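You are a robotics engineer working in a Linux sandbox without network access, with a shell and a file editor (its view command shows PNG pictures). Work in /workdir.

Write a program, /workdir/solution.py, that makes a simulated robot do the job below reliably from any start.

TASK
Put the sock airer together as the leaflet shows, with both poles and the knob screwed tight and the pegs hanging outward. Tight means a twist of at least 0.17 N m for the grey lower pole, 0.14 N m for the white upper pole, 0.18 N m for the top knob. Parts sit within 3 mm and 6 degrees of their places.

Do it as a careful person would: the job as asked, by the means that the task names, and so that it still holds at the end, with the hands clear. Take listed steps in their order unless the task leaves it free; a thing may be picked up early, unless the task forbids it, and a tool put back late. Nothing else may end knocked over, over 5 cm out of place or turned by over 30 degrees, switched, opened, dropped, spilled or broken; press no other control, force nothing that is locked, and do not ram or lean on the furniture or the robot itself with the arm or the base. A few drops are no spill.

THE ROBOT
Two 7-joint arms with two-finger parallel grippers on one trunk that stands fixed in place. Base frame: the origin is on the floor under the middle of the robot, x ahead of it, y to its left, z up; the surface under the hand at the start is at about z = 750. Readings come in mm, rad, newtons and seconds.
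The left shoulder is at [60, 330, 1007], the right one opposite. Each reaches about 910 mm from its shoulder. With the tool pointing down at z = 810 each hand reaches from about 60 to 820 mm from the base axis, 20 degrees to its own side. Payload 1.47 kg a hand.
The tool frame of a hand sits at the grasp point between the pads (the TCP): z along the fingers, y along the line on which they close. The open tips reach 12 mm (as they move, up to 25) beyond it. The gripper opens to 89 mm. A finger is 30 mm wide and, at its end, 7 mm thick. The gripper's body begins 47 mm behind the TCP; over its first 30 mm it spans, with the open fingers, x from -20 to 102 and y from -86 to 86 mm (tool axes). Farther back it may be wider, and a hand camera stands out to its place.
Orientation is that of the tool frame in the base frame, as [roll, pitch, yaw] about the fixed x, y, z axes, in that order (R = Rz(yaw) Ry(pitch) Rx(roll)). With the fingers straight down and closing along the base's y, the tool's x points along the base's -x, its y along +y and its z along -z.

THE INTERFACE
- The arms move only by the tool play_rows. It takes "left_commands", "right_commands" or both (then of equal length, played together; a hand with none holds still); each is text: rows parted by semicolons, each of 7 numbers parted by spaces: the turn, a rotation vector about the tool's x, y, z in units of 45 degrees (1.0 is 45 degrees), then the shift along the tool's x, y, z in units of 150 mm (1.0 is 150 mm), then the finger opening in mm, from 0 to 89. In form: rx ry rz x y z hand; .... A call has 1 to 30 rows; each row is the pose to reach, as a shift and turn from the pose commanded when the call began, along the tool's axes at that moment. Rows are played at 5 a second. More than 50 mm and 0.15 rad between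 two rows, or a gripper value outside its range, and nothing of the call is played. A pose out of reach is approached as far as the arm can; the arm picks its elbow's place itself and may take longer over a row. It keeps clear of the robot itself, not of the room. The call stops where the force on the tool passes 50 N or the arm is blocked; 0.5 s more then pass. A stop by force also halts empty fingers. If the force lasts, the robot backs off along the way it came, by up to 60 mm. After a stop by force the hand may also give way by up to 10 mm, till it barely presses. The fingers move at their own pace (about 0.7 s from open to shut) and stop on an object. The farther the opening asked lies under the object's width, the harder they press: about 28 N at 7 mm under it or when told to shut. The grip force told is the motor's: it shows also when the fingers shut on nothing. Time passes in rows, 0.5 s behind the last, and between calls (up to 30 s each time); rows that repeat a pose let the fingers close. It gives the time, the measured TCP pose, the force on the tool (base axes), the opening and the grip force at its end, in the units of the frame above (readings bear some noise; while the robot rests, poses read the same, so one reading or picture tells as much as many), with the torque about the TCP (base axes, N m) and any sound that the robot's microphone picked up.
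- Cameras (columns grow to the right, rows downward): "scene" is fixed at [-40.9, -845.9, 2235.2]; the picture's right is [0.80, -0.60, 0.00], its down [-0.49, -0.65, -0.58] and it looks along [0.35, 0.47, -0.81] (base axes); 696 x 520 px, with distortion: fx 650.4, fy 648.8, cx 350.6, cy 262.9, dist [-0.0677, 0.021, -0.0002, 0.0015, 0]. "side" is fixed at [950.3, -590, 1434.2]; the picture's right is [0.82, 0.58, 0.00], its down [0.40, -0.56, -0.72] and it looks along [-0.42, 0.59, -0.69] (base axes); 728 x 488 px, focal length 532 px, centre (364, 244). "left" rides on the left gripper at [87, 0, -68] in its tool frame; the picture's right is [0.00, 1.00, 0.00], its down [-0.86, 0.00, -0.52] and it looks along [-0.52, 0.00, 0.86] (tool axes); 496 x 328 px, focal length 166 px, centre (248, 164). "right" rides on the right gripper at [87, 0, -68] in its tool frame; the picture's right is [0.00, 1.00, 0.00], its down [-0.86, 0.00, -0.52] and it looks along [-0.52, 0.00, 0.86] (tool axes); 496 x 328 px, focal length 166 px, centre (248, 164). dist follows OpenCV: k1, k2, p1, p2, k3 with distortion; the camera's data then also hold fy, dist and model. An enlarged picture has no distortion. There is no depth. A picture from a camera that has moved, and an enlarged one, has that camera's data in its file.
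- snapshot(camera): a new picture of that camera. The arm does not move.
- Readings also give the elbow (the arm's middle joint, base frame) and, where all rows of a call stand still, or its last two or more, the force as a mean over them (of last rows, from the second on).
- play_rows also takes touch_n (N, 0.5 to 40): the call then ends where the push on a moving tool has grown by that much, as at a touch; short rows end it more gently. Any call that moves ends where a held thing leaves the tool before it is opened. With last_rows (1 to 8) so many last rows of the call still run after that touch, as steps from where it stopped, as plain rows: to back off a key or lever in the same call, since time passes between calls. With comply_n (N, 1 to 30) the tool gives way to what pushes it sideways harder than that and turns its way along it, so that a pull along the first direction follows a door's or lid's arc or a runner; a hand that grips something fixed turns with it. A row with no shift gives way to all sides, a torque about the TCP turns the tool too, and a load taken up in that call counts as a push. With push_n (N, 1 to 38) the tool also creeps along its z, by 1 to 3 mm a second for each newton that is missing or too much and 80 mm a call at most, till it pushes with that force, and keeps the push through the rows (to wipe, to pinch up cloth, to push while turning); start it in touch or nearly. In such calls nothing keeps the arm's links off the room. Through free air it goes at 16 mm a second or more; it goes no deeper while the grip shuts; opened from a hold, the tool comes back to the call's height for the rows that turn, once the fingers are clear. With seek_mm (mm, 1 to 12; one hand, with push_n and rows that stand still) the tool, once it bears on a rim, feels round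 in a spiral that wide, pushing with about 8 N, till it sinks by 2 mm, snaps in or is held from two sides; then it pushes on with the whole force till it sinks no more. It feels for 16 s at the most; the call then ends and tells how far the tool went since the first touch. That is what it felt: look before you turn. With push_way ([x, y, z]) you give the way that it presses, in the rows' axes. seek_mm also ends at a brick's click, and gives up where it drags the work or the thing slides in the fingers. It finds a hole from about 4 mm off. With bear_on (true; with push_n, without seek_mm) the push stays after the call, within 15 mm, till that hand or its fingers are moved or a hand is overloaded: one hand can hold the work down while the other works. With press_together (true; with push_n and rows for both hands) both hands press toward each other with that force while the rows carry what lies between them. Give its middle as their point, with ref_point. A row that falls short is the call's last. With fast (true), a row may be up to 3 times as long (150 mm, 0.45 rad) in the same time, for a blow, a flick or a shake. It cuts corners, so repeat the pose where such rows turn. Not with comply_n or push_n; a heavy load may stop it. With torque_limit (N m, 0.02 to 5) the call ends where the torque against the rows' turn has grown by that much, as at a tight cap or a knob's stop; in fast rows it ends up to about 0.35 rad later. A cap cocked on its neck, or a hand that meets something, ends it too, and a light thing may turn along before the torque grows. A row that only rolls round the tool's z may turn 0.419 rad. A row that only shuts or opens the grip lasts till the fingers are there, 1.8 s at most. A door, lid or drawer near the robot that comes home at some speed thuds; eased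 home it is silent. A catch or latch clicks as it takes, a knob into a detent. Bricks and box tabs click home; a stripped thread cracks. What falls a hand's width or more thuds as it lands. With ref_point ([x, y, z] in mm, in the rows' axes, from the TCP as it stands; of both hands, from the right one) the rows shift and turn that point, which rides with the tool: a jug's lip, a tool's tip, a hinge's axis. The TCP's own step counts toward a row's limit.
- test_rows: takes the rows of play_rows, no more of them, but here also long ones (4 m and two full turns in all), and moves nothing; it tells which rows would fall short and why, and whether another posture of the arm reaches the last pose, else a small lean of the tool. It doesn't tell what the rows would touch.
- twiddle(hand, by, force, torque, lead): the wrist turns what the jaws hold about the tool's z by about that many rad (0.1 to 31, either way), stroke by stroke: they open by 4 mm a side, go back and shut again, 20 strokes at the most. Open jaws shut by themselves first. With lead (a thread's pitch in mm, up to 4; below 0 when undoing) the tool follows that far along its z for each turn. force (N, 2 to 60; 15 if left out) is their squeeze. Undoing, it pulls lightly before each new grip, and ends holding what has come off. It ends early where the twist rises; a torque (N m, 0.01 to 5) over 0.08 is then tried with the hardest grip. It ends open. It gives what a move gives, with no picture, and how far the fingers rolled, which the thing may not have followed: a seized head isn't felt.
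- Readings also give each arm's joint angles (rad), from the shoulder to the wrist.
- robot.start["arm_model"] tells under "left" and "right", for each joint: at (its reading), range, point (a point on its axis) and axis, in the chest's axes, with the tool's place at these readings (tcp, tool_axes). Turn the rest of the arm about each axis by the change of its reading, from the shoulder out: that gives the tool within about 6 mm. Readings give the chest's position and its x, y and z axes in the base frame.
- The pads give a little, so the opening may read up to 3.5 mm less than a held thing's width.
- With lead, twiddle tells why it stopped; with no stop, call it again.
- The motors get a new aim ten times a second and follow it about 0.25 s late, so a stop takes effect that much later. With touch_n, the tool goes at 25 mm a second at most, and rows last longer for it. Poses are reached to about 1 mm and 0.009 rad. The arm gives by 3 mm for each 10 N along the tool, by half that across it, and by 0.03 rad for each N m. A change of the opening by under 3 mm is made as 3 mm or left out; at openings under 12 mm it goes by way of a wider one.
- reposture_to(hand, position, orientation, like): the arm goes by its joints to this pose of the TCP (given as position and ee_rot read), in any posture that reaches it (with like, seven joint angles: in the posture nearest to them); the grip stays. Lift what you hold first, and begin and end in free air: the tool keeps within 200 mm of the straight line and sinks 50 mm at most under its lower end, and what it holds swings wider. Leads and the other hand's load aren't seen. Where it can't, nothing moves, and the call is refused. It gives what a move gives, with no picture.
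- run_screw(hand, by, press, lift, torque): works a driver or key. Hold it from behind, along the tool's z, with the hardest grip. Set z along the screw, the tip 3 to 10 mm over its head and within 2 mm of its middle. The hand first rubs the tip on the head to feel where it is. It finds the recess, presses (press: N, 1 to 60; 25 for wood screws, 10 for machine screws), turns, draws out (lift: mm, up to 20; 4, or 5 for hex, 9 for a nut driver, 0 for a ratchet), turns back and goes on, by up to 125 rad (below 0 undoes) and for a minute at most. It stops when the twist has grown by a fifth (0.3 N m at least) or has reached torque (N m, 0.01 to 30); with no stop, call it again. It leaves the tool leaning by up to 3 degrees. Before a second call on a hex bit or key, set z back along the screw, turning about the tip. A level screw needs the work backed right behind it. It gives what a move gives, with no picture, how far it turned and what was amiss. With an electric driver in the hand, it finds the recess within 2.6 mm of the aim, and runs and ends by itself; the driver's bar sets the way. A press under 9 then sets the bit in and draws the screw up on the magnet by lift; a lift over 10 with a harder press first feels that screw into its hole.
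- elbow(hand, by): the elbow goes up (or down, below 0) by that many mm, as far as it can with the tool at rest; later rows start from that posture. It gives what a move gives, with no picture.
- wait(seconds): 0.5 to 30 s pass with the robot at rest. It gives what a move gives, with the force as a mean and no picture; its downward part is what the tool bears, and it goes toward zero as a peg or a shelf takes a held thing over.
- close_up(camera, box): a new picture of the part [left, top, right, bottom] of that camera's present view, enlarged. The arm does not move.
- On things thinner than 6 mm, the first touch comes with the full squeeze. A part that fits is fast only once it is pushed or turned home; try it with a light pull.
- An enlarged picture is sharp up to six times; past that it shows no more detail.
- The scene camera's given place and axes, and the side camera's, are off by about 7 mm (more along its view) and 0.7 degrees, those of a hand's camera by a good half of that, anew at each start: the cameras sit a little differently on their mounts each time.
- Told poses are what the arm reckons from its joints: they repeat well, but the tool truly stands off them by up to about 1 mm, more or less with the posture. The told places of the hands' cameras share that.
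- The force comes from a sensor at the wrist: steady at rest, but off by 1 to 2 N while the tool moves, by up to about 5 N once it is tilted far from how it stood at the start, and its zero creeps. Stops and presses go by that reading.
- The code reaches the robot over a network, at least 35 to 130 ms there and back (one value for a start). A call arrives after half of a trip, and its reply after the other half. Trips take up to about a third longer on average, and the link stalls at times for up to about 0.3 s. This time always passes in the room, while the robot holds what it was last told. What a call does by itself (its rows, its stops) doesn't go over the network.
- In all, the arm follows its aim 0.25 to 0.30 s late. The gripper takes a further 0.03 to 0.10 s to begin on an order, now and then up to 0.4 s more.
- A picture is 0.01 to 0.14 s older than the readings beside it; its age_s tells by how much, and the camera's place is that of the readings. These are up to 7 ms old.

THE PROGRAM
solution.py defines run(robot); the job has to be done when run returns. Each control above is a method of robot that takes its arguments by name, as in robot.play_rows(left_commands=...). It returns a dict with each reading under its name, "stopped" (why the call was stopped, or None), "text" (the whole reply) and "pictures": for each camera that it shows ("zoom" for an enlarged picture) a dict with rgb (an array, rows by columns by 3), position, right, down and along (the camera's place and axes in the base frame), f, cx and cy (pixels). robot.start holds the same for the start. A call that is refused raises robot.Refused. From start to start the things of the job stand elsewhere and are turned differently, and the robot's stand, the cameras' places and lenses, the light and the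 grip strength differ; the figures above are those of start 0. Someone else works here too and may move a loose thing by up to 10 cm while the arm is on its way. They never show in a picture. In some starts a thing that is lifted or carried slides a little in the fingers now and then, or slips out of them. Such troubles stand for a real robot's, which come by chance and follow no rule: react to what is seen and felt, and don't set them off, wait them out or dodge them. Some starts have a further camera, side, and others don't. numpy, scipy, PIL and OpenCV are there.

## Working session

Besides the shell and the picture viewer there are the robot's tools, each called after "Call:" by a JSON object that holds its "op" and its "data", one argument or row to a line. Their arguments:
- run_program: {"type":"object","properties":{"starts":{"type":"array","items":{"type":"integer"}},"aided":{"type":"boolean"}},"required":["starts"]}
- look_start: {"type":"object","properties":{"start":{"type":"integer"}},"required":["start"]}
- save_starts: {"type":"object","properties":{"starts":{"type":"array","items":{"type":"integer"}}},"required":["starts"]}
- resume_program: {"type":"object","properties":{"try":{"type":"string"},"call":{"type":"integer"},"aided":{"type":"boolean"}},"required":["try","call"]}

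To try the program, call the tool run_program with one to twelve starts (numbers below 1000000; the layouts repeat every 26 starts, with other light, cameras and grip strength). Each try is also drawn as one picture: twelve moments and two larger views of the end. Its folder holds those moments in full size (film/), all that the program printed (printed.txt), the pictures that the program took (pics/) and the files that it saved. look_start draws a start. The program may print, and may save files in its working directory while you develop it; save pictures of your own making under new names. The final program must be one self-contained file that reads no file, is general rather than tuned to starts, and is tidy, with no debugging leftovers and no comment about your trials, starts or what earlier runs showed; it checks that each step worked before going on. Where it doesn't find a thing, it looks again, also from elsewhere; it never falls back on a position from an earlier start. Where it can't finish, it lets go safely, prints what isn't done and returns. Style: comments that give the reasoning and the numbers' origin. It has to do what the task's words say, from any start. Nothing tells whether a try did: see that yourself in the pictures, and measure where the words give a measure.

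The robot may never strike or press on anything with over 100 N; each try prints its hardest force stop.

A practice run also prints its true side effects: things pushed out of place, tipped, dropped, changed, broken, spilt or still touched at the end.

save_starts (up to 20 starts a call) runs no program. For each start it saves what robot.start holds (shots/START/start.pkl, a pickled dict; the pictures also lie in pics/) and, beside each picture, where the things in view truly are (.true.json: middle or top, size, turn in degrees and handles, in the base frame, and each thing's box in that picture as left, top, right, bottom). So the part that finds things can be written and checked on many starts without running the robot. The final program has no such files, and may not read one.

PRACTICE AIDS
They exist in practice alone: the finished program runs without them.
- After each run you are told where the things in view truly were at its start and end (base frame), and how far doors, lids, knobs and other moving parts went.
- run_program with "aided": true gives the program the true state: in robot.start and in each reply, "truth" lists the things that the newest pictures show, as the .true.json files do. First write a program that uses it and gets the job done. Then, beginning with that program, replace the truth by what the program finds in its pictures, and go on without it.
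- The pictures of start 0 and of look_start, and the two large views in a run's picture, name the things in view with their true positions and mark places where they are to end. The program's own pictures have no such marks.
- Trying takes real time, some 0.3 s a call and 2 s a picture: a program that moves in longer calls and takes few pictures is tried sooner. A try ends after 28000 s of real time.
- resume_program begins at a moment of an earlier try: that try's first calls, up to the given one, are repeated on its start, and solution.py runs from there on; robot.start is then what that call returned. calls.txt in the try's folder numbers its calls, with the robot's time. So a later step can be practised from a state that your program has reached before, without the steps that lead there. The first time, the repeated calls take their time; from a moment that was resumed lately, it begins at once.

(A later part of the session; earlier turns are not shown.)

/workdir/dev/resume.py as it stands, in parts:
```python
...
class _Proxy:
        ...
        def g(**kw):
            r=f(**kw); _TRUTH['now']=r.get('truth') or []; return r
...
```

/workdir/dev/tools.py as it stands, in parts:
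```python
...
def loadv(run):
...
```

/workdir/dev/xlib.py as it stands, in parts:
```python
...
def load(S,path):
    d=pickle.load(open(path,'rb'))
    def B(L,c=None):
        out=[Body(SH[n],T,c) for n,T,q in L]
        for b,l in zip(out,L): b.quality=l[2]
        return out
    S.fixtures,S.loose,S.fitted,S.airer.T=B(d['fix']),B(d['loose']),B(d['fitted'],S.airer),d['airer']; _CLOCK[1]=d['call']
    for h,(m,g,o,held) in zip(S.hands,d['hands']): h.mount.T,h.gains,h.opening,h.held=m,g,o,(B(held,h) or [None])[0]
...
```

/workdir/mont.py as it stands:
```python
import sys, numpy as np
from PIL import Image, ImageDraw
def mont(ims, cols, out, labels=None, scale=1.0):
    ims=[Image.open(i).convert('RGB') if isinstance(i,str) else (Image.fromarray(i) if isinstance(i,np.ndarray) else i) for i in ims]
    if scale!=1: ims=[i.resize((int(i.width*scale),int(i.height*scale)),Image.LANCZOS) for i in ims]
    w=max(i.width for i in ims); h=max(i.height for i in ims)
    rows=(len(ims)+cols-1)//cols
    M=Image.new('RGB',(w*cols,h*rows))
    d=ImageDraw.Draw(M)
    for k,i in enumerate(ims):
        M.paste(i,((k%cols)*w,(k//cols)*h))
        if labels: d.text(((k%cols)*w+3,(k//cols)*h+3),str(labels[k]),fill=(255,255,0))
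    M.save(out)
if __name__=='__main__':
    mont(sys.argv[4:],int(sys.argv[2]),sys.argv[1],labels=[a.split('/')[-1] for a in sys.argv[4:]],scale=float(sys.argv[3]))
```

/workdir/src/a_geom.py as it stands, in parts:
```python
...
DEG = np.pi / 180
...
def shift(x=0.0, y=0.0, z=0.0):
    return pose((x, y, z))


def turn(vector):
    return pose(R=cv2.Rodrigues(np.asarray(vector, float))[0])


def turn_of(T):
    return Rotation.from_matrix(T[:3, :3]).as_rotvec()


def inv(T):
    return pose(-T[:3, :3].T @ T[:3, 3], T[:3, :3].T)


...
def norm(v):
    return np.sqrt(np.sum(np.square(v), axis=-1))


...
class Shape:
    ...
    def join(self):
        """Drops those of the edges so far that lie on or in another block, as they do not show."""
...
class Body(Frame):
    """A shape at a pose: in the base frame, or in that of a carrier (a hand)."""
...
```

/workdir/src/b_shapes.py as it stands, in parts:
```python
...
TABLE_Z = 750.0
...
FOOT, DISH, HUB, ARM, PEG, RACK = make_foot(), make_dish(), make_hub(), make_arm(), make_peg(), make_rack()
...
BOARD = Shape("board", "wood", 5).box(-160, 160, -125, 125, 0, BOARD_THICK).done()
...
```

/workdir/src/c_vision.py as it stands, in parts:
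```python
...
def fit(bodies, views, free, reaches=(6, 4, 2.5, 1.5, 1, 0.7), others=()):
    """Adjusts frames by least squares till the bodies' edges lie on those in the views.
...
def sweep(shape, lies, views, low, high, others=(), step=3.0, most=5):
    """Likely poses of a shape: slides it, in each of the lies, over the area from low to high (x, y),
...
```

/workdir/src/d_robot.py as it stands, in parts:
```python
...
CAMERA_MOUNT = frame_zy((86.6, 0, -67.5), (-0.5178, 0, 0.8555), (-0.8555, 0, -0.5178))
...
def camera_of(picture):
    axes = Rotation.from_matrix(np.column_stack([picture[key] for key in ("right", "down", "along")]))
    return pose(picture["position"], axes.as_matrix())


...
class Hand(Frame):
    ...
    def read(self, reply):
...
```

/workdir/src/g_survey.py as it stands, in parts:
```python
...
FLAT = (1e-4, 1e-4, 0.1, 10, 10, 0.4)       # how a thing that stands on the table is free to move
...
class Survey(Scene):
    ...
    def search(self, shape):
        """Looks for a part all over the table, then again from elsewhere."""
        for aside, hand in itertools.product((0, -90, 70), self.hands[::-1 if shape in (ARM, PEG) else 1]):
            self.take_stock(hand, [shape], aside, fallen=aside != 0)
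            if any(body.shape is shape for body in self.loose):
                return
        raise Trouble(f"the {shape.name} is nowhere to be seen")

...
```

```bash
cd /workdir && mkdir -p dev/v014 && cp -r src solution.py dev/v014/ && for s in $(seq 104 115); do echo "== $s"; grep -h 'TROUBLE\|CRASH\|thud' runs/014_start$s/log.txt | sed 's/\] .* q \[.*\] /] /' | cut -c1-130 | head -16; done
```

```text
== 104
[825 1470 109 p202] TROUBLE there is no getting at the peg
[900 1576 120 p221] TROUBLE the fingers shut to 0.0 mm at the peg
[928 1605 127 p233] TROUBLE there is no getting at the peg
== 105
[340 668 44 p90] TROUBLE the arm has shifted in the fingers
== 106
== 107
== 108
[785 1407 90 p190] TROUBLE there is no getting at the peg
[870 1524 99 p211] TROUBLE there is no getting at the peg
== 109
[773 1380 103 p195] TROUBLE no clear way for the right hand
[774 1386 108 p195] TROUBLE no clear way for the right hand
[775 1394 116 p195] TROUBLE no clear way for the right hand
[786 1426 121 p195] TROUBLE there is no getting at the peg
[805 1459 128 p201] TROUBLE there is no getting at the peg
[826 1486 133 p208] TROUBLE lifting the peg was stopped: stopped in row 4 (right hand): the held thing left the tool; the commande
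[903 1597 147 p226] TROUBLE there is no getting at the peg
[916 1617 149 p229] TROUBLE there is no getting at the peg
[928 1636 152 p232] TROUBLE there is no getting at the peg
[940 1655 155 p235] TROUBLE there is no getting at the peg
[952 1674 158 p238] TROUBLE there is no getting at the peg
[964 1693 160 p241] TROUBLE there is no getting at the peg
[976 1712 163 p244] TROUBLE there is no getting at the peg
[989 1734 166 p247] TROUBLE there is no getting at the peg
[1002 1757 169 p250] TROUBLE there is no getting at the peg
[1017 1782 171 p254] TROUBLE the fingers shut to 0.0 mm at the peg
== 110
[905 1588 109 p212] TROUBLE there is no getting at the peg
[915 1604 112 p215] TROUBLE there is no getting at the peg
[923 1615 114 p218] TROUBLE there is no getting at the peg
[929 1623 116 p221] TROUBLE there is no getting at the peg
[937 1632 117 p224] TROUBLE there is no getting at the peg
[944 1640 120 p227] TROUBLE there is no getting at the peg
[952 1652 121 p230] TROUBLE there is no getting at the peg
[958 1659 123 p233] TROUBLE there is no getting at the peg
[966 1668 124 p236] TROUBLE there is no getting at the peg
[973 1675 126 p239] TROUBLE there is no getting at the peg
[981 1685 128 p242] TROUBLE there is no getting at the peg
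[987 1693 131 p245] TROUBLE there is no getting at the peg
== 111
[848 1469 101 p202] TROUBLE the fingers met something at the peg
[927 1569 110 p221] TROUBLE the fingers shut to 0.0 mm at the peg
[934 1575 113 p224] TROUBLE there is no getting at the peg
== 112
[293 574 56 p91] TROUBLE the fingers shut to 0.0 mm at the arm
[342 645 81 p113] TROUBLE the fingers shut to 0.0 mm at the arm
[397 713 151 p143] TROUBLE there is no getting at the arm
[404 751 169 p146] TROUBLE there is no getting at the arm
[501 958 394 p203] TROUBLE there is no getting at the arm
[513 1005 409 p206] TROUBLE there is no getting at the arm
[600 1171 593 p254] TROUBLE there is no getting at the arm
[607 1208 615 p257] TROUBLE there is no getting at the arm
[703 1412 832 p314] TROUBLE the arm is nowhere to be seen
[792 1601 1022 p368] TROUBLE the arm is nowhere to be seen
[881 1786 1216 p422] TROUBLE the arm is nowhere to be seen
[922 1857 1221 p441] TROUBLE the fingers shut to 0.0 mm at the arm
== 113
[297 524 82 p97] TROUBLE the white pole is not screwed tight
[374 731 90 p126] TROUBLE there is no getting at the arm
[381 739 109 p129] TROUBLE there is no getting at the arm
[529 944 146 p187] TROUBLE the arm has shifted in the fingers
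[596 1017 155 p211] TROUBLE the arm has shifted in the fingers
[644 1078 159 p224] TROUBLE the arm does not go down
[668 1105 162 p233] TROUBLE the arm has shifted in the fingers
[933 1665 236 p296] TROUBLE the peg is not where it was
[1053 1828 256 p327] TROUBLE the peg is not where it was
[1125 1932 274 p346] TROUBLE the airer is not where it was
[1157 1981 289 p355] TROUBLE the airer is not where it was
[1190 2036 302 p364] TROUBLE the airer is not where it was
[1222 2086 317 p373] TROUBLE the airer is not where it was
[1254 2137 332 p382] TROUBLE the airer is not where it was
[1287 2190 343 p391] TROUBLE the airer is not where it was
== 114
== 115
[148 211 38 p50] TROUBLE the left hand was stopped on its way: stopped (left hand): the held thing left the tool; the commanded po
[821 1474 112 p206] TROUBLE the fingers met something at the peg
[929 1626 124 p233] TROUBLE there is no getting at the peg
```

```bash
cd /workdir && grep -v '   \. ' runs/014_start112/log.txt | sed -n '1,/SAVED survey/p' | cut -c1-330; ./sv 014_start112 2- 3:30 42:50 43:50 45:50 46:50
```

```text
[15 19 3 p4] <foot [651.   78.2 749.7] tilt0.0 yaw-0.0 q0.46> <leaflet [809.9 132.6 749.3] tilt0.0 yaw-1.8 q0.63> <board [562.5 347.4 750.2] tilt0.0 yaw0.3 q0.48> <rack [ 445.6 -128.   749.8] tilt0.0 yaw-1.4 q0.57> <trolley [562.5 347.4 750.2] tilt0.0 yaw0.0 q0.00> <laundry [ 445.6 -128.   749.8] tilt0.0 yaw0.0 q0.00> <parts not
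[57 64 5 p20] calibrated 14 <foot [653.2  82.1 749.8] tilt0.0 yaw0.0 q0.97> [0.91, 0.78, 0.82, 0.91, 0.8, 0.78] T([-0.94  2.41  8.37] [-0.1 -0.1  0.2]) T([-0.11 -1.54 -6.64] [ 0.3 -0.  -0.1])
[75 81 7 p29] found <dish [646.1 392.6 758.6] tilt0.6 yaw1.0 q0.83> | true [-0.2  0.3 -0.6] 90.00 0
[75 81 8 p29] found <hub [446.4 460.9 758.1] tilt0.2 yaw49.6 q0.96> | true [-0.4  0.1 -0.1] 110.00 0
[75 81 9 p29] found <lock disc [419.  263.4 758.2] tilt0.3 yaw-0.1 q0.85> | true [ 0.  -0.4 -0.2] 65.00 0
[75 81 10 p29] found <knob [490.4 360.3 758.4] tilt1.6 yaw-0.0 q0.80>
[75 81 13 p29] found <grey pole [772.7 279.  750.1] tilt0.6 yaw0.1 q0.96>
[75 81 15 p29] found <white pole [603.4 267.7 758. ] tilt0.0 yaw-0.0 q0.87>
[90 101 18 p38] found <arm [324.3 -73.4 777.7] tilt0.1 yaw-91.2 q0.71> | true [129.7  -3.2  -0.1] -92.00 0
[90 101 31 p38] found <peg [ 558.8 -239.1  802.1] tilt10.2 yaw30.5 q0.88> | true [-0.6 -0.9  1.5] 31.00 11
[90 101 31 p38] found <peg [ 742.5 -157.5  765.8] tilt85.8 yaw-34.8 q0.87> | true [-0.6 -0.3  0.3] -35.00 86
[90 101 31 p38] found <peg [ 668.1 -354.4  756.7] tilt66.6 yaw114.7 q0.83> | true [ 0.8  0.9 -1.1] 135.00 66
[90 101 31 p38] found <peg [646.  -79.2 770.2] tilt148.8 yaw-174.3 q0.43> | true [115.3 -65.9 -18. ] -35.00 86
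[90 101 31 p38] found <peg [ 420.2 -261.   781.7] tilt94.8 yaw152.8 q0.49> | true [  0.1   8.5 -12. ] -95.00 99
[105 128 40 p47] found <peg [ 770.8 -230.1  756. ] tilt65.9 yaw-5.9 q0.85> | true [-0.6 -0.6 -0.2] -5.00 66
[114 147 45 p50] found <peg [ 640.4 -137.1  781.5] tilt174.7 yaw-179.8 q0.60> | true [ -69.6 -101.5   -2.8] 31.00 11
[120 159 47 p53] found <peg [ 397.6 -243.5  760.8] tilt98.5 yaw-94.9 q0.88> | true [-0.5  0.1  0.3] -95.00 99
[120 159 47 p53] === SAVED survey
```

View /workdir/pics/a.png

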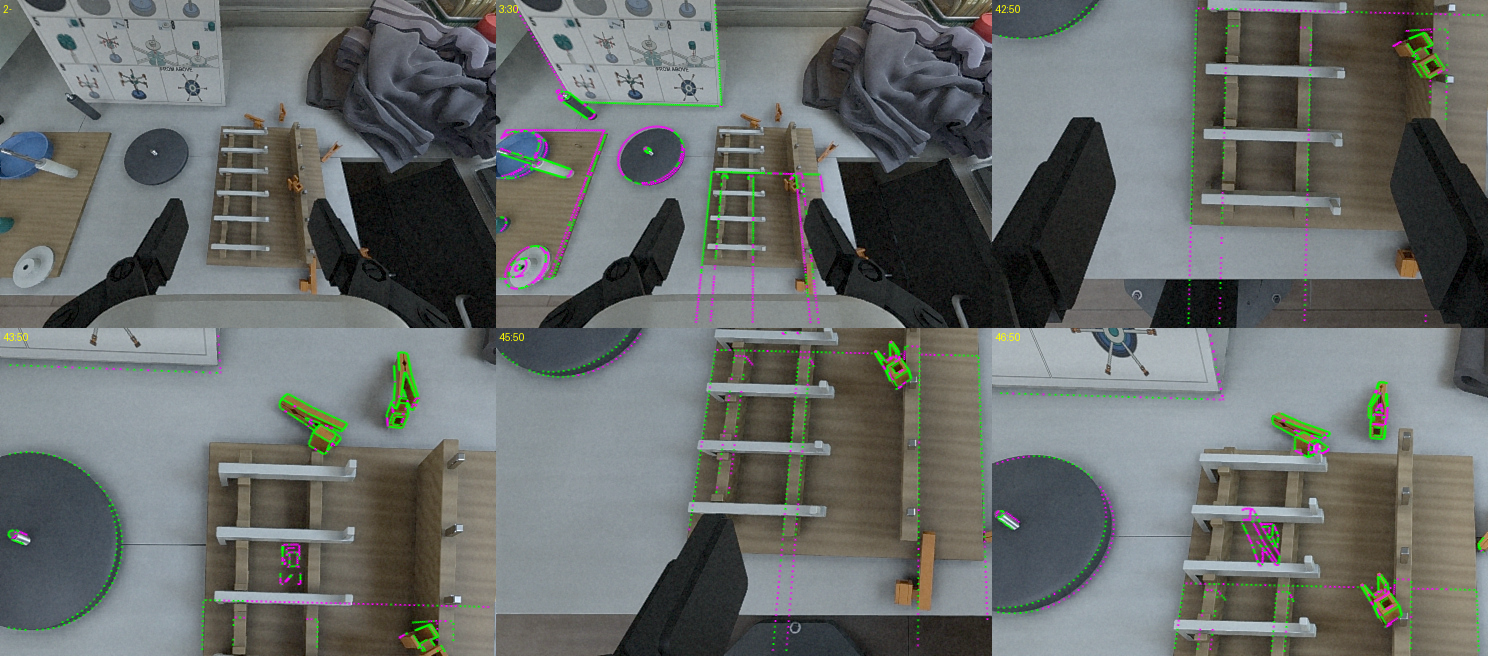

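```bash
cd /workdir && sed -n 220,330p src/c_vision.py; cat > /tmp/fx.py <<'E'
exec(open('/workdir/dev/tools.py').read())
import re,glob
for d in sorted(glob.glob('runs/01[24]_start*')):
    run=d[5:]; V=loadv(run); L=open(f'{d}/log.txt').read().split('=== SAVED survey')[0].split('\n')
    P=lambda l:int(re.search(r' p(\d+)\]',l)[1])
    p0=P([l for l in L if 'calibrated' in l][0]); o=[]
    st=pickle.load(open(f'{d}/state_survey.pkl','rb')); y=st['airer'][1,3]; t=time.time()
    for side,sh,lo,hi,old in (('left',BOARD,(420,y+150),(750,y+450),st['fix'][1]),('right',RACK,(420,y-350),(750,y-80),st['fix'][2])):
        vs=[v for v in (V[i]() for i in range(p0,p0+18)) if v.f<200 and v.d['side']==side][:3]
        for v in vs: v.own.append(v.other)
        lies=[shift(z=TABLE_Z)@turn(yaw*DEG*Z) for yaw in range(-12,13,3)]
        G=sweep(sh,lies,vs,lo,hi,(),6.,most=3); B=[Body(sh,T) for _,T in G]
        for b in B: fit([b],vs,{b:FLAT},(12,9,6,4,3,2,1))
        o.append('%s old %s %.2f | '%(sh.name,old[1][:2,3].round(),old[2])+' '.join('%.2f/%.2f/%d'%(g[0],b.quality,norm(b.T[:2,3]-old[1][:2,3])) for g,b in zip(G,B)))
    print(run[9:],*o,'%.0fs'%(time.time()-t))
E
python /tmp/fx.py
```

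```text
                valid = sample(clear, beyond) * sample(clear, inner) * view.inside(beyond)
                total += (ramp(sample(tint, inner) - sample(tint, beyond), 0.02, 0.2) * valid).mean(1)
                count += valid.mean(1)
            score = total / (count + 0.3)
            found.append((score.max(), pose(grid[score.argmax(), 0]) @ T))
    found.sort(key=lambda f: -f[0])
    return found[:most]


def carve(shape, views, middle, span, others, most=10):
    """Likely poses, in any lie, of a brightly tinted shape within span of middle.

    Each point of space scores by how many of the views show the tint there. Random poses are
    bred till the shape's inside covers the best-scoring points.
    """
    random, step = np.random.default_rng(0), shape.radius / 20
    low, high = middle - span - shape.radius, middle + span + shape.radius
    low[2] = max(low[2], TABLE_Z - 2 * step)
    space = lattice(low, high, step)
    points, worth = space.reshape(-1, 3), 0.0
    for view in views:
        pixels = view.project(points)
        tinted = sample(view.mask(shape.tint, others), pixels)
        claimed = sample(view.cover([o for o in others if o.shape.tint == shape.tint]), pixels) > 0.5
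        worth = worth + np.where(claimed | view.behind(points, others) | ~view.inside(pixels), 0.3, 2.5 * tinted - 1.5)
    worth, hopeful = worth / len(views), np.flatnonzero(worth > 0)
    worth[points[:, 2] < TABLE_Z - 1] = -1.5
    for body in others:
        worth[hopeful[body.distance(points[hopeful], 1) < -1]] = -1.5
    seeds = points[worth > 0.5 * worth.max() + 0.2]
    if not len(seeds):
        return []
    worth = np.pad(worth.reshape(space.shape[:3]), 1, constant_values=-1.5)
    inside = random.uniform(shape.low, shape.high, (4000, 3))
    inside = inside[np.abs(shape.distance(inside) + 0.9) < 0.6][:130] - shape.middle

    def score(places, turns):
        cells = ((inside @ turns.transpose(0, 2, 1) + places[:, None] - low) / step + 1.5).astype(int)
        return worth.flat[np.ravel_multi_index(cells.T, worth.shape, mode="clip")].mean(0)

    places = seeds[random.integers(len(seeds), size=12000)] + random.normal(0, step, (12000, 3))
    turns = Rotation.random(len(places), random_state=random).as_matrix()
    scores = score(places, turns)
    for keep, spread in ((300, 1), (200, 0.8), (150, 0.6), (100, 0.45), (80, 0.3), (60, 0.2), (60, 0.12)):
        kept = np.argsort(-scores)[:keep].repeat(24)
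        change = random.normal(0, spread, (len(kept), 6)) * (np.arange(len(kept)) % 24 > 0)[:, None]
        places = places[kept] + change[:, :3] * shape.radius / 12
        turns = turns[kept] @ Rotation.from_rotvec(change[:, 3:] * (0.15, 0.15, 0.4)).as_matrix()
        scores = score(places, turns)
        best = scores.reshape(keep, 24).argmax(1) + 24 * np.arange(keep)
        places, turns, scores = places[best], turns[best], scores[best]
    found = []
    for i in np.argsort(-scores):
        T = pose(places[i], turns[i]) @ pose(-shape.middle)
        if not any(close(T, other, shape.radius / 6, 0.45) for _, other in found):
            found.append((scores[i], T))
    return found[:most]


def find_tinted(shape, views, low, high, others, most):
    """The parts of a brightly tinted shape in an area, however they lie.

    Points of space that look tinted from every station mark where to search. Each part that is
    found accounts for its pixels, so that parts that touch are told apart.
    """
    points = lattice((*low, TABLE_Z + 3), (*high, TABLE_Z + 75), shape.radius / 8).reshape(-1, 3)
    stations = list({view.station: 0 for view in views})
    views = [(stations.index(view.station), view) for view in sorted(views, key=lambda v: v.f)]
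    votes, shown = np.zeros((2, len(stations), len(points)), bool)
    for i, view in views:
        pixels = view.project(points)
        inside = view.inside(pixels)
        mask = cv2.dilate(cv2.blur(view.mask(shape.tint, others), (2, 2)), np.ones((3, 3)))
        votes[i, inside], shown[i, inside] = sample(mask, pixels[inside]) > 0.6, True
    some = votes.sum(0) >= 2
    points, votes, shown = points[some], votes[:, some], shown[:, some]
    for i, view in dict(views).items():
        votes &= votes[i] | ~shown[i] | view.hidden(points, others)

    found, known = [], [body for body in others if body.shape.tint == shape.tint]
    for _ in range(most + 4):
        for i, view in views if known else ():
            pixels = view.project(points)
            votes[i] &= ~view.inside(pixels) | (sample(view.cover(known, 2 + int(view.f / 300)), pixels) < 0.5)
        alive = votes.sum(0) >= 2
        if alive.sum() < 10 or len(found) == most:
            break
        cloud, weight = points[alive], votes[:, alive].sum(0) ** 2
        groups = norm(cloud[::len(cloud) // 300 + 1, None] - cloud) < 0.8 * shape.radius
        group = groups[np.argmax(groups @ weight)]
        middle = weight[group] @ cloud[group] / weight[group].sum()
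        near = best_views([view for _, view in views], middle + 0.8 * shape.radius * circle(4))
        around = [body for body in [*others, *found] if norm(body.middle - middle) < body.shape.radius + 200]
        guesses, known = carve(shape, near, middle, 0.6 * shape.radius, around), []
        guesses = [(score, Body(shape, T)) for score, T in guesses if score > max(0.4, guesses[0][0] - 0.2)]
        for _, body in guesses:
            fit([body], near, {body: (0.3, 4)}, (3, 2, 1.5), around)
        guesses.sort(key=lambda guess: -guess[0] / 2 - guess[1].quality)
        for _, body in guesses[:3]:
            fit([body], near, {body: (0.3, 4)}, (3, 2, 2, 1.5, 1, 1, 0.7), around)
        if guesses:
            known = [max(guesses[:3], key=lambda guess: guess[0] / 2 + guess[1].quality)[1]]
            found += known
        else:
            votes[:, norm(points - middle) < 0.8 * shape.radius] = False
    return found


26 board old [576. 306.] 0.88 | 0.77/0.88/0 0.69/0.88/0 0.63/0.88/0 rack old [ 576. -171.] 0.87 | 0.78/0.87/0 0.66/0.87/0 0.65/0.88/0 4s
27 board old [577. 255.] 0.80 | 0.68/0.80/0 0.58/0.80/0 0.57/0.80/0 rack old [ 581. -196.] 0.47 | 0.70/0.82/8 0.69/0.82/8 0.53/0.82/8 2s
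28 board old [636. 148.] 0.40 | 0.61/0.75/3 0.55/0.75/3 0.53/0.75/2 rack old [ 616. -323.] 0.81 | 0.73/0.89/1 0.69/0.89/1 0.61/0.89/1 2s
29 board old [575. 205.] 0.91 | 0.71/0.90/0 0.64/0.90/0 0.58/0.90/0 rack old [ 567. -273.] 0.85 | 0.71/0.85/0 0.59/0.85/0 0.56/0.85/0 3s
30 board old [565. 227.] 0.95 | 0.76/0.95/0 0.66/0.95/0 0.59/0.95/0 rack old [ 574. -271.] 0.90 | 0.69/0.90/0 0.55/0.89/0 0.54/0.89/0 3s
31 board old [575. 205.] 0.76 | 0.61/0.77/0 0.55/0.77/0 0.53/0.78/0 rack old [ 569. -253.] 0.87 | 0.73/0.88/0 0.60/0.88/0 0.53/0.88/0 2s
32 board old [626. 204.] 0.95 | 0.75/0.95/0 0.66/0.95/0 0.62/0.95/0 rack old [ 624. -273.] 0.74 | 0.66/0.83/0 0.57/0.81/0 0.55/0.80/0 3s
33 board old [626. 354.] 0.77 | 0.60/0.77/0 0.50/0.77/0 0.49/0.77/0 rack old [ 624. -122.] 0.77 | 0.72/0.85/0 0.63/0.86/0 0.62/0.85/0 3s
34 board old [559. 342.] 0.83 | 0.63/0.83/0 0.56/0.83/0 0.55/0.83/0 rack old [ 578. -131.] 0.89 | 0.74/0.89/0 0.72/0.89/0 0.55/0.88/0 2s
35 board old [564. 127.] 0.44 | 0.63/0.86/8 0.52/0.85/8 0.52/0.85/8 rack old [ 575. -320.] 0.84 | 0.70/0.83/0 0.59/0.83/0 0.51/0.83/0 3s
36 board old [507. 268.] 0.81 | 0.68/0.81/0 0.65/0.81/0 0.50/0.81/0 rack old [ 528. -229.] 0.80 | 0.68/0.81/0 0.59/0.81/0 0.57/0.81/0 3s
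37 board old [575. 255.] 0.77 | 0.62/0.77/0 0.57/0.77/0 0.52/0.78/0 rack old [ 575. -222.] 0.87 | 0.67/0.87/0 0.59/0.88/0 0.57/0.87/0 3s
104 board old [575. 305.] 0.92 | 0.74/0.92/0 0.66/0.92/0 0.64/0.92/0 rack old [ 575. -172.] 0.87 | 0.78/0.86/0 0.67/0.86/0 0.63/0.86/0 3s
105 board old [575. 255.] 0.82 | 0.66/0.83/0 0.60/0.83/0 0.54/0.83/0 rack old [ 580. -188.] 0.82 | 0.63/0.82/0 0.57/0.82/0 0.48/0.73/0 3s
106 board old [633. 149.] 0.73 | 0.61/0.74/0 0.53/0.75/0 0.51/0.73/0 rack old [ 616. -321.] 0.86 | 0.74/0.86/0 0.69/0.86/0 0.65/0.86/0 3s
107 board old [576. 205.] 0.85 | 0.69/0.84/0 0.62/0.84/0 0.61/0.84/0 rack old [ 568. -273.] 0.85 | 0.77/0.85/0 0.65/0.85/0 0.65/0.84/0 3s
108 board old [565. 228.] 0.96 | 0.72/0.96/0 0.65/0.96/0 0.56/0.96/0 rack old [ 574. -271.] 0.89 | 0.79/0.90/0 0.63/0.90/0 0.62/0.90/0 3s
109 board old [574. 206.] 0.75 | 0.61/0.75/0 0.54/0.75/0 0.53/0.75/0 rack old [ 569. -251.] 0.90 | 0.77/0.90/0 0.61/0.90/0 0.56/0.90/0 3s
110 board old [625. 205.] 0.95 | 0.78/0.95/0 0.68/0.95/0 0.64/0.95/0 rack old [ 625. -271.] 0.87 | 0.71/0.87/0 0.60/0.87/0 0.57/0.87/0 4s
111 board old [626. 355.] 0.72 | 0.64/0.72/0 0.58/0.72/0 0.56/0.72/0 rack old [ 625. -121.] 0.89 | 0.71/0.89/0 0.65/0.89/0 0.64/0.89/0 3s
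112 board old [559. 343.] 0.86 | 0.63/0.86/0 0.56/0.86/0 0.54/0.87/0 rack old [ 443. -127.] 0.60 | 0.72/0.89/135 0.72/0.88/135 0.51/0.42/137 5s
113 board old [565. 135.] 0.82 | 0.64/0.82/0 0.61/0.82/0 0.53/0.83/0 rack old [ 567. -320.] 0.53 | 0.71/0.64/10 0.59/0.52/11 0.57/0.57/9 3s
114 board old [507. 268.] 0.81 | 0.71/0.80/0 0.65/0.80/0 0.52/0.80/0 rack old [ 528. -229.] 0.84 | 0.74/0.84/0 0.64/0.85/0 0.61/0.84/0 3s
115 board old [576. 255.] 0.75 | 0.64/0.77/1 0.60/0.71/1 0.53/0.71/1 rack old [ 576. -221.] 0.87 | 0.71/0.87/0 0.59/0.87/0 0.56/0.86/0 4s
```

```bash
cd /workdir && grep -v '   \. ' runs/014_start113/log.txt | sed -n '1,/SAVED survey/p' | cut -c1-230 | sed -n '2,40p'; grep -v '   \. ' runs/014_start113/log.txt | grep -B8 -A6 'white pole is not screwed' | cut -c1-200;  grep -v '   \. ' runs/014_start113/log.txt | grep -B9 'TROUBLE the airer' | head -24 | cut -c1-200; ./sv 014_start113 29:60 30:60 33:60 338 339 340
```

```text
[70 80 5 p24] calibrated 18 <foot [ 652.3 -147.6  750.1] tilt0.0 yaw0.0 q0.88> [0.84, 0.78, 0.78, 0.83, 0.77, 0.79] T([1.04 3.45 6.86] [0.4 0.  0.3]) T([-1.92 -2.13  6.35] [ 0.5 -0.2 -0. ])
[86 92 9 p33] found <dish [655.5 179.8 758.2] tilt0.1 yaw-0.1 q0.87> | true [-1.5  0.2 -0.2] 87.00 0
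[86 92 10 p33] found <hub [425.6 215.  758.3] tilt0.4 yaw33.6 q0.91> | true [-0.5  0.1 -0.3] -26.00 0
[86 92 12 p33] found <lock disc [408.4  45.3 759.2] tilt2.3 yaw-0.3 q0.84> | true [-0.2 -0.1 -1.2] 0.00 0
[86 92 14 p33] found <knob [506.7 118.9 758.8] tilt2.8 yaw0.0 q0.83>
[86 92 16 p33] found <grey pole [784.5 218.4 750.1] tilt0.1 yaw-0.1 q0.93>
[86 92 18 p33] found <white pole [605.8  57.1 758.1] tilt0.3 yaw-0.1 q0.90>
[102 115 36 p42] found <peg [ 649.4 -487.8  766.1] tilt85.1 yaw-156.5 q0.77> | true [-3.  -0.4 -0.9] -157.00 86
[102 115 36 p42] found <peg [ 463.4 -505.3  757.3] tilt84.8 yaw73.0 q0.67> | true [-1.5 -0.5  6.8] 73.00 86
[102 115 36 p42] found <peg [ 616.7 -474.5  765.9] tilt83.7 yaw179.9 q0.70> | true [-1.9  0.2 -1. ] 180.00 86
[102 115 36 p42] found <peg [ 748.  -386.6  770.4] tilt87.4 yaw-13.4 q0.44> | true [-5.6  0.4 -4.6] -13.00 86
[102 115 36 p42] found <peg [ 686.  -482.4  765.2] tilt84.5 yaw-90.0 q0.57> | true [-2.7  0.2 -0.5] -90.00 86
[102 115 36 p42] found <peg [ 762.1 -413.3  758.7] tilt82.3 yaw-38.0 q0.57> | true [-3.4 -0.1 -1.7] -37.00 86
[124 156 42 p54] found <peg [ 463.5 -506.4  765. ] tilt85.2 yaw72.9 q0.81> | true [-1.6  0.5 -0.6] 73.00 86
[131 163 44 p57] found <peg [ 741.9 -384.6  763.4] tilt85.8 yaw-12.8 q0.86> | true [-1.4 -1.3 -0.3] -13.00 86
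[138 175 45 p60] found <peg [ 683.5 -482.7  765.1] tilt85.8 yaw-90.2 q0.69> | true [-0.1  0.4 -0.2] -90.00 86
[144 193 47 p63] found <peg [ 759.6 -413.6  757.3] tilt85.6 yaw-37.4 q0.66> | true [-0.9  0.  -0.3] -37.00 86
[144 193 47 p63] === SAVED survey
[277 502 60 p93] lined up 3 0.83 T([ 0.14  0.12 -1.07] [  -0.5   -0.3 -160. ]) base 0.92 T([-0.    0.01 -0.06] [ 0. -0. -0.]) 749.01
[283 510 60 p93] proud [-0.27 -0.18  5.62] [-0.8 -1.2  0.8]
[289 515 61 p95] airer True T([ 458.72 -160.67  749.45] [ 0.  -0.  -0.5]) 0 [0.94, 0.89, 0.94]
[289 515 61 p95] INSPECT <white pole [ 458.9 -160.7  838.7] tilt0.3 yaw-40.6 q0.87> 2 T([ 0.16  0.18 -0.7 ] [ 0.2 -0.2  0. ]) z 89.2
[297 524 61 p97] airer True T([ 458.7  -159.68  749.43] [ 0.  -0.  -0.5]) 0 [0.93, 0.79, 0.95]
[297 524 61 p97] INSPECT <white pole [ 458.8 -159.6  843.9] tilt0.4 yaw-40.6 q0.86> 2 T([0.06 0.21 4.52] [ 0.3 -0.2  0. ]) z 94.5
[297 524 80 p97] airer True T([ 458.7  -159.68  749.43] [ 0.  -0.  -0.6]) 0 [0.93, 0.78, 0.95]
[297 524 82 p97] INSPECT <white pole [ 458.8 -159.6  843.9] tilt0.4 yaw-40.7 q0.86> 2 T([0.06 0.2  4.49] [ 0.3 -0.2  0. ]) z 94.4
[297 524 82 p97] TROUBLE the white pole is not screwed tight
[299 524 82 p99] airer True T([ 458.77 -159.87  749.53] [ 0.  -0.  -0.7]) 0 [0.94, 0.72, 0.93]
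[299 524 82 p99] INSPECT <white pole [ 458.9 -159.7  843.9] tilt0.4 yaw-40.8 q0.90> 2 T([0.   0.2  4.42] [ 0.3 -0.2  0. ]) z 94.4
[308 657 82 p101] airer True T([ 458.75 -159.98  749.57] [ 0.  -0.  -0.8]) 0 [0.94, 0.8, 0.92]
[308 657 82 p101] INSPECT <white pole [ 458.8 -160.1  839.8] tilt0.5 yaw-40.9 q0.88> 2 T([ 0.15 -0.04  0.27] [ 0.2 -0.4  0. ]) z 90.2
[308 657 82 p101] === SAVED hub1
[308 657 82 p101] PICK left <hub [425.6 215.  758.3] tilt0.4 yaw33.6 q0.91> w 80 cost 0 True T([425.46 214.84 783.83] [-174.8   41.    -0.2]) 89 | true [-0.5  0.1 -0.3] -26.00 0
[1062 1839 259 p331] hover 0.72 [-0.17 -0.7  -0.12]
[1080 1865 263 p335] held 0.82 3 T([ 1.59 -1.64  1.59] [ 1.9  1.3 -1.7])
[1080 1865 263 p335] PASS right peg to w 13 T([-7.    0.   26.54] [  0. 180.   0.]) True T([ 480.73 -163.7  1054.77] [-35.8  63.9 151.6])
[1088 1877 264 p337] passing 0.85 T([-0.86 -0.26  0.5 ] [ 2.  -0.3  1. ])
[1095 1886 264 p338] held 0.84 1 T([0.06 0.05 0.04] [ 0.  -0.2  0. ])
[1095 1886 264 p338] FIT left peg [ 60.   103.92 185.  ] T([506.94 -58.09 961.1 ] [  95.7 -152.3    0.2])
[1110 1906 267 p341] airer False T([ 457.93 -159.88  750.  ] [ 0.  -0.   4.3]) 13 [0.0, 0.0, 0.0, 0.0, 0.42, 0.43, 0.0, 0.0, 0.0, 0.34, 0.0, 0.0, 0.0]
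[1117 1919 273 p343] airer False T([ 457.93 -159.88  750.  ] [ 0.  -0.   4.3]) 13 [0.0, 0.0, 0.0, 0.0, 0.53, 0.41, 0.0, 0.0, 0.0, 0.35, 0.0, 0.0, 0.0]
[1125 1932 274 p346] airer True T([ 460.34 -159.45  749.2 ] [ 0.  -0.   4.4]) 1 [0.91, 0.61, 0.86, 0.74, 0.75, 0.88, 0.7, 0.87, 0.91, 0.63, 0.94, 0.62, 0.5]
[1125 1932 274 p346] TROUBLE the airer is not where it was
[1127 1933 274 p347] held 0.93 1 T([-0.02 -0.08 -0.04] [-0.  -0.2 -0. ])
[1127 1933 274 p347] FIT left peg [ 60.   103.92 185.  ] T([509.07 -57.41 960.82] [  95.8 -152.     0.3])
[1142 1956 279 p350] airer False T([ 460.34 -159.45  750.  ] [ 0.  -0.   4.4]) 13 [0.0, 0.0, 0.0, 0.0, 0.21, 0.66, 0.0, 0.0, 0.0, 0.56, 0.0, 0.53, 0.0]
[1149 1968 284 p352] airer False T([ 460.34 -159.45  750.  ] [ 0.  -0.   4.4]) 13 [0.0, 0.0, 0.0, 0.0, 0.44, 0.36, 0.09, 0.0, 0.0, 0.55, 0.0, 0.55, 0.0]
[1157 1981 289 p355] airer True T([ 461.44 -159.69  749.65] [ 0.  -0.   4.3]) 13 [0.71, 0.57, 0.63, 0.6, 0.59, 0.85, 0.58, 0.67, 0.63, 0.61, 0.92, 0.58, 0.44]
[1157 1981 289 p355] TROUBLE the airer is not where it was
[1159 1987 290 p356] held 0.93 1 T([-0.08 -0.12 -0.1 ] [-0.  -0.2 -0. ])
[1159 1987 290 p356] FIT left peg [ 60.   103.92 185.  ] T([510.34 -57.58 961.39] [  95.6 -152.     0.4])
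[1174 2010 295 p359] airer False T([ 461.44 -159.69  750.  ] [ 0.  -0.   4.3]) 13 [0.0, 0.0, 0.0, 0.0, 0.37, 0.57, 0.17, 0.0, 0.0, 0.53, 0.0, 0.51, 0.0]
[1182 2023 301 p361] airer False T([ 461.44 -159.69  750.  ] [ 0.  -0.   4.3]) 13 [0.0, 0.0, 0.0, 0.0, 0.4, 0.5, 0.0, 0.0, 0.0, 0.55, 0.0, 0.69, 0.0]
[1190 2036 302 p364] airer True T([ 460.71 -159.41  749.24] [ 0.  -0.   4.4]) 1 [0.9, 0.63, 0.83, 0.78, 0.76, 0.89, 0.82, 0.86, 0.9, 0.6, 0.92, 0.63, 0.54]
[1190 2036 302 p364] TROUBLE the airer is not where it was
[1192 2038 302 p365] held 0.93 1 T([-0.07  0.09 -0.05] [ 0.1 -0.   0. ])
[1192 2038 302 p365] FIT left peg [ 60.   103.92 185.  ] T([509.56 -57.19 961.04] [  95.7 -151.9    0.5])
```

View /workdir/pics/a.png

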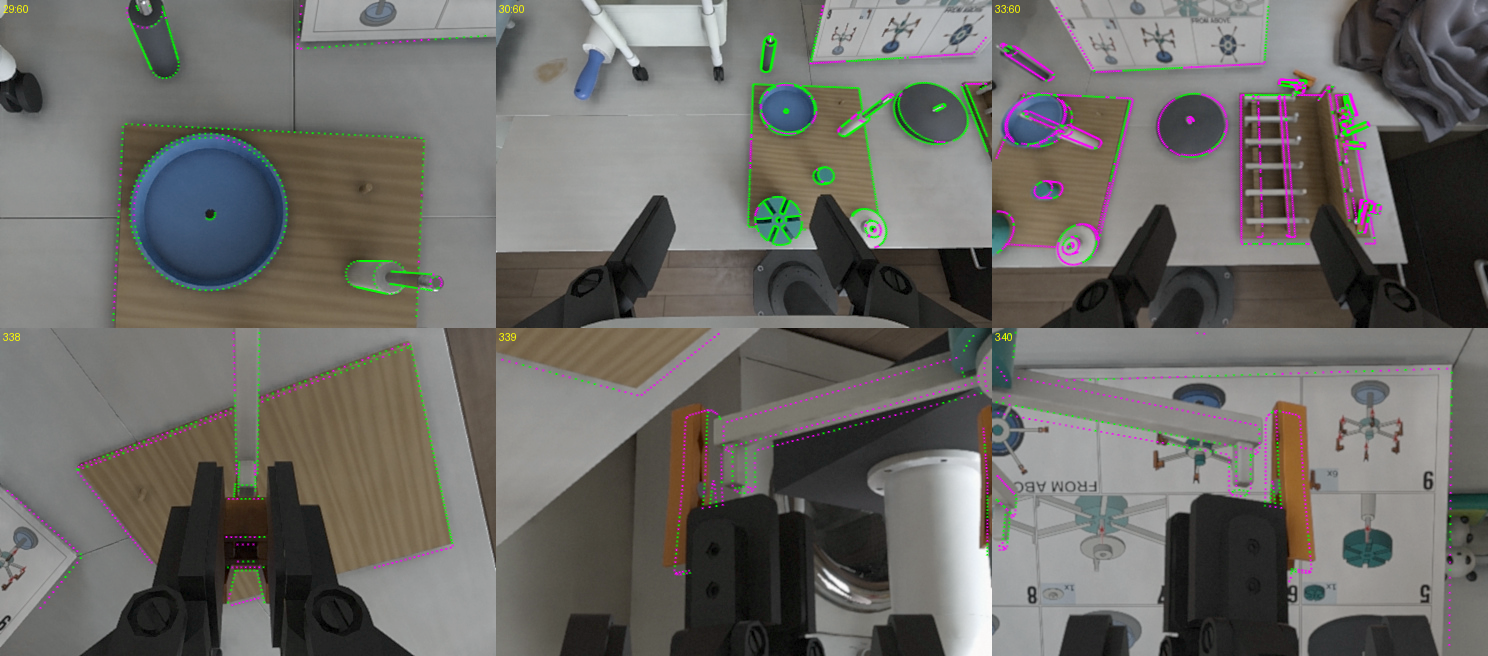

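```bash
cd /workdir && cat > /tmp/c.py <<'E'
exec(open('/workdir/dev/tools.py').read())
import glob
np.set_printoptions(precision=2,suppress=True,linewidth=200)
V=loadv('014_start113')
for i in list(range(2,4))+list(range(14,24,2))+[33,36,39,339,340]:
    v=V[i](); D=inv(CAMERA_MOUNT)@inv(v.station.T)@camera_of(v.d['pic'])
    B=[b for b in V[max(i,60)]().state if b.shape in (FOOT,BOARD,DISH,HUB,ARM)]; v.own.append(v.other); T0=v.station.T
    if i<24: v.mount=V[33]().mount
    q=fit(B,[v],{v.station:(.02,1.5)},(14,10,8,6,4,3,2,1.5,1,1)); E=inv(T0)@v.station.T
    print(i,v.d['side'],v.d['call'],round(v.f),'told mount',D[:3,3],turn_of(D)/DEG,'refit',E[:3,3],turn_of(E)/DEG,'%.2f'%q,v.d['pic'].get('age_s'))
for d in sorted(glob.glob('runs/014_start*')): print(d[-3:],[l for l in open(d+'/log.txt') if 'calibrated' in l][0].split('calibrated')[1].split('<foot')[0],[l for l in open(d+'/log.txt') if 'calibrated' in l][0].split('yaw')[1].strip())
E
python /tmp/c.py; ./rng 014_start113 85 92 all | cut -c1-200
```

```text
2 right 13 166 told mount [ 0.14 -0.01  0.01] [0.01 0.03 0.02] refit [ 0.45  1.01 -0.61] [-0.42 -0.08 -0.04] 0.83 0.078
3 right 14 166 told mount [-0.22  0.11  0.74] [ 0.08 -0.37 -0.15] refit [0.12 0.24 0.24] [ 0.04 -0.04  0.01] 0.83 0.105
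14 right 50 610 told mount [0.34 0.02 0.04] [ 0.04 -0.03  0.  ] refit [ 0.88  0.23 -0.05] [-0.03  0.04  0.04] 0.88 0.09
16 right 56 508 told mount [0.2  0.03 0.04] [ 0.01 -0.03 -0.  ] refit [-0.18 -0.42  0.07] [ 0.24 -0.34 -0.12] 0.94 0.108
18 right 61 553 told mount [ 0.21  0.61 -0.08] [0.05 0.02 0.02] refit [ 0.23  0.17 -0.1 ] [-0.08 -0.09  0.22] 0.94 0.077
20 right 65 166 told mount [ 0.14  0.13 -0.13] [0.02 0.01 0.06] refit [-0.63  0.36 -0.64] [-0.47 -0.23 -0.  ] 0.82 0.106
22 right 69 542 told mount [ 0.34 -0.42 -0.18] [ 0.22 -0.43 -0.13] refit [ 0.03 -0.02 -0.02] [ 0.05 -0.03 -0.02] 0.49 0.082
33 right 89 166 told mount [-0.09  0.11 -0.05] [0.05 0.02 0.01] refit [ 0.45  1.62 -1.8 ] [-0.73  0.06  0.07] 0.80 0.1
36 right 95 166 told mount [-0.14  0.09 -0.19] [0.05 0.06 0.03] refit [ 0.19  0.1  -1.83] [-0.35 -0.69 -0.1 ] 0.87 0.078
39 right 100 166 told mount [ 0.08  0.04 -0.05] [-0.    0.03 -0.01] refit [-0.86  0.97 -1.63] [ 0.04 -0.35 -0.15] 0.92 0.093
339 right 1104 876 told mount [-0.07  0.19  0.01] [ 0.03 -0.    0.05] refit [0.44 3.34 1.56] [-0.03 -0.71  0.3 ] 0.91 0.091
340 right 1110 865 told mount [0.51 0.36 0.03] [ 0.07  0.01 -0.  ] refit [-1.65 -2.91  2.18] [-0.13 -0.47 -0.53] 0.73 0.104
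104  14  -0.0 q0.96> [0.8, 0.82, 0.8, 0.85, 0.84, 0.84] T([-3.21  0.5   2.33] [ 0.1 -0.1  0.3]) T([-2.66 -1.64  3.62] [-0.   0.1 -0.1])
105  14  0.0 q0.95> [0.86, 0.78, 0.8, 0.81, 0.78, 0.78] T([ 3.11 -3.37 -3.39] [0.4 0.2 0.4]) T([-0.27  0.15  4.01] [-0.   0.1 -0.4])
106  16  0.0 q0.94> [0.85, 0.78, 0.78, 0.87, 0.78, 0.78] T([-0.88  0.8  -3.03] [-0.2  0.2 -0.2]) T([ 4.89 -3.33 -2.68] [ 0.2 -0.2  0.2])
107  14  -0.0 q0.96> [0.87, 0.88, 0.82, 0.88, 0.86, 0.86] T([ 1.19 -0.32  1.26] [ 0.5  0.1 -0.3]) T([-0.78  1.89  1.92] [-0.1  0.   0.2])
108  10  0.0 q0.97> [0.82, 0.78, 0.82, 0.8, 0.8, 0.78] T([ 0.12  0.02 -4.99] [ 0.5 -0.1 -0.3]) T([ 2.49 -2.09  0.06] [-0.1  0.1 -0. ])
109  12  -0.0 q0.98> [0.84, 0.78, 0.8, 0.87, 0.82, 0.82] T([1.55 0.02 2.83] [0.3 0.2 0.3]) T([ 0.17 -1.78 -0.56] [-0.4 -0.1  0.1])
110  14  -0.0 q0.94> [0.84, 0.78, 0.78, 0.92, 0.84, 0.86] T([ 2.47 -1.62 -6.45] [ 0.1  0.2 -0.1]) T([0.74 4.48 3.38] [0.3 0.2 0.2])
111  18  -0.0 q0.97> [0.92, 0.86, 0.88, 0.91, 0.84, 0.8] T([-0.02 -2.32 -1.48] [ 0.3  0.  -0.1]) T([-1.37 -1.08 -0.31] [ 0.1 -0.1 -0.3])
112  14  0.0 q0.97> [0.91, 0.78, 0.82, 0.91, 0.8, 0.78] T([-0.94  2.41  8.37] [-0.1 -0.1  0.2]) T([-0.11 -1.54 -6.64] [ 0.3 -0.  -0.1])
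113  18  0.0 q0.88> [0.84, 0.78, 0.78, 0.83, 0.77, 0.79] T([1.04 3.45 6.86] [0.4 0.  0.3]) T([-1.92 -2.13  6.35] [ 0.5 -0.2 -0. ])
114  10  0.0 q0.93> [0.91, 0.86, 0.88, 0.81, 0.88, 0.82] T([-3.23 -0.84 -1.85] [0.3 0.1 0.6]) T([0.4  4.88 3.06] [-0.2  0.1  0. ])
115  16  -0.0 q0.89> [0.88, 0.8, 0.86, 0.87, 0.82, 0.78] T([-1.02 -2.96 -2.85] [-0.3 -0.5 -0. ]) T([ 1.85  4.85 -0.58] [-0.1 -0.1 -0.1])
86 p33 found <dish [655.5 179.8 758.2] tilt0.1 yaw-0.1 q0.87> | true [-1.5 0.2 -0.2] 87.00 0
86 p33 found <hub [425.6 215. 758.3] tilt0.4 yaw33.6 q0.91> | true [-0.5 0.1 -0.3] -26.00 0
86 p33 found <lock disc [408.4 45.3 759.2] tilt2.3 yaw-0.3 q0.84> | true [-0.2 -0.1 -1.2] 0.00 0
86 p33 found <knob [506.7 118.9 758.8] tilt2.8 yaw0.0 q0.83>
86 p33 found <grey pole [784.5 218.4 750.1] tilt0.1 yaw-0.1 q0.93>
86 p33 found <white pole [605.8 57.1 758.1] tilt0.3 yaw-0.1 q0.90>
87 p33 . r repo [406.3 -454.1 1050.7] e [0. 0.8 -0.4] F [0.6 0.6 -0.9] M [-0.13 0.04 -0.07] w 88.70 0.10
88 p33 . r repo [457.2 -253.7 990.7] e [0.4 0.1 -0.3] F [0.5 0.1 -1.1] M [-0.03 -0.07 -0.01] w 88.70 0.00
92 p36 . r repo [482.7 -306.4 1009.7] e [-0. -0.4 -0.] F [0.4 0.3 -1.] M [-0.06 -0.03 -0.04] w 88.70 0.00
```

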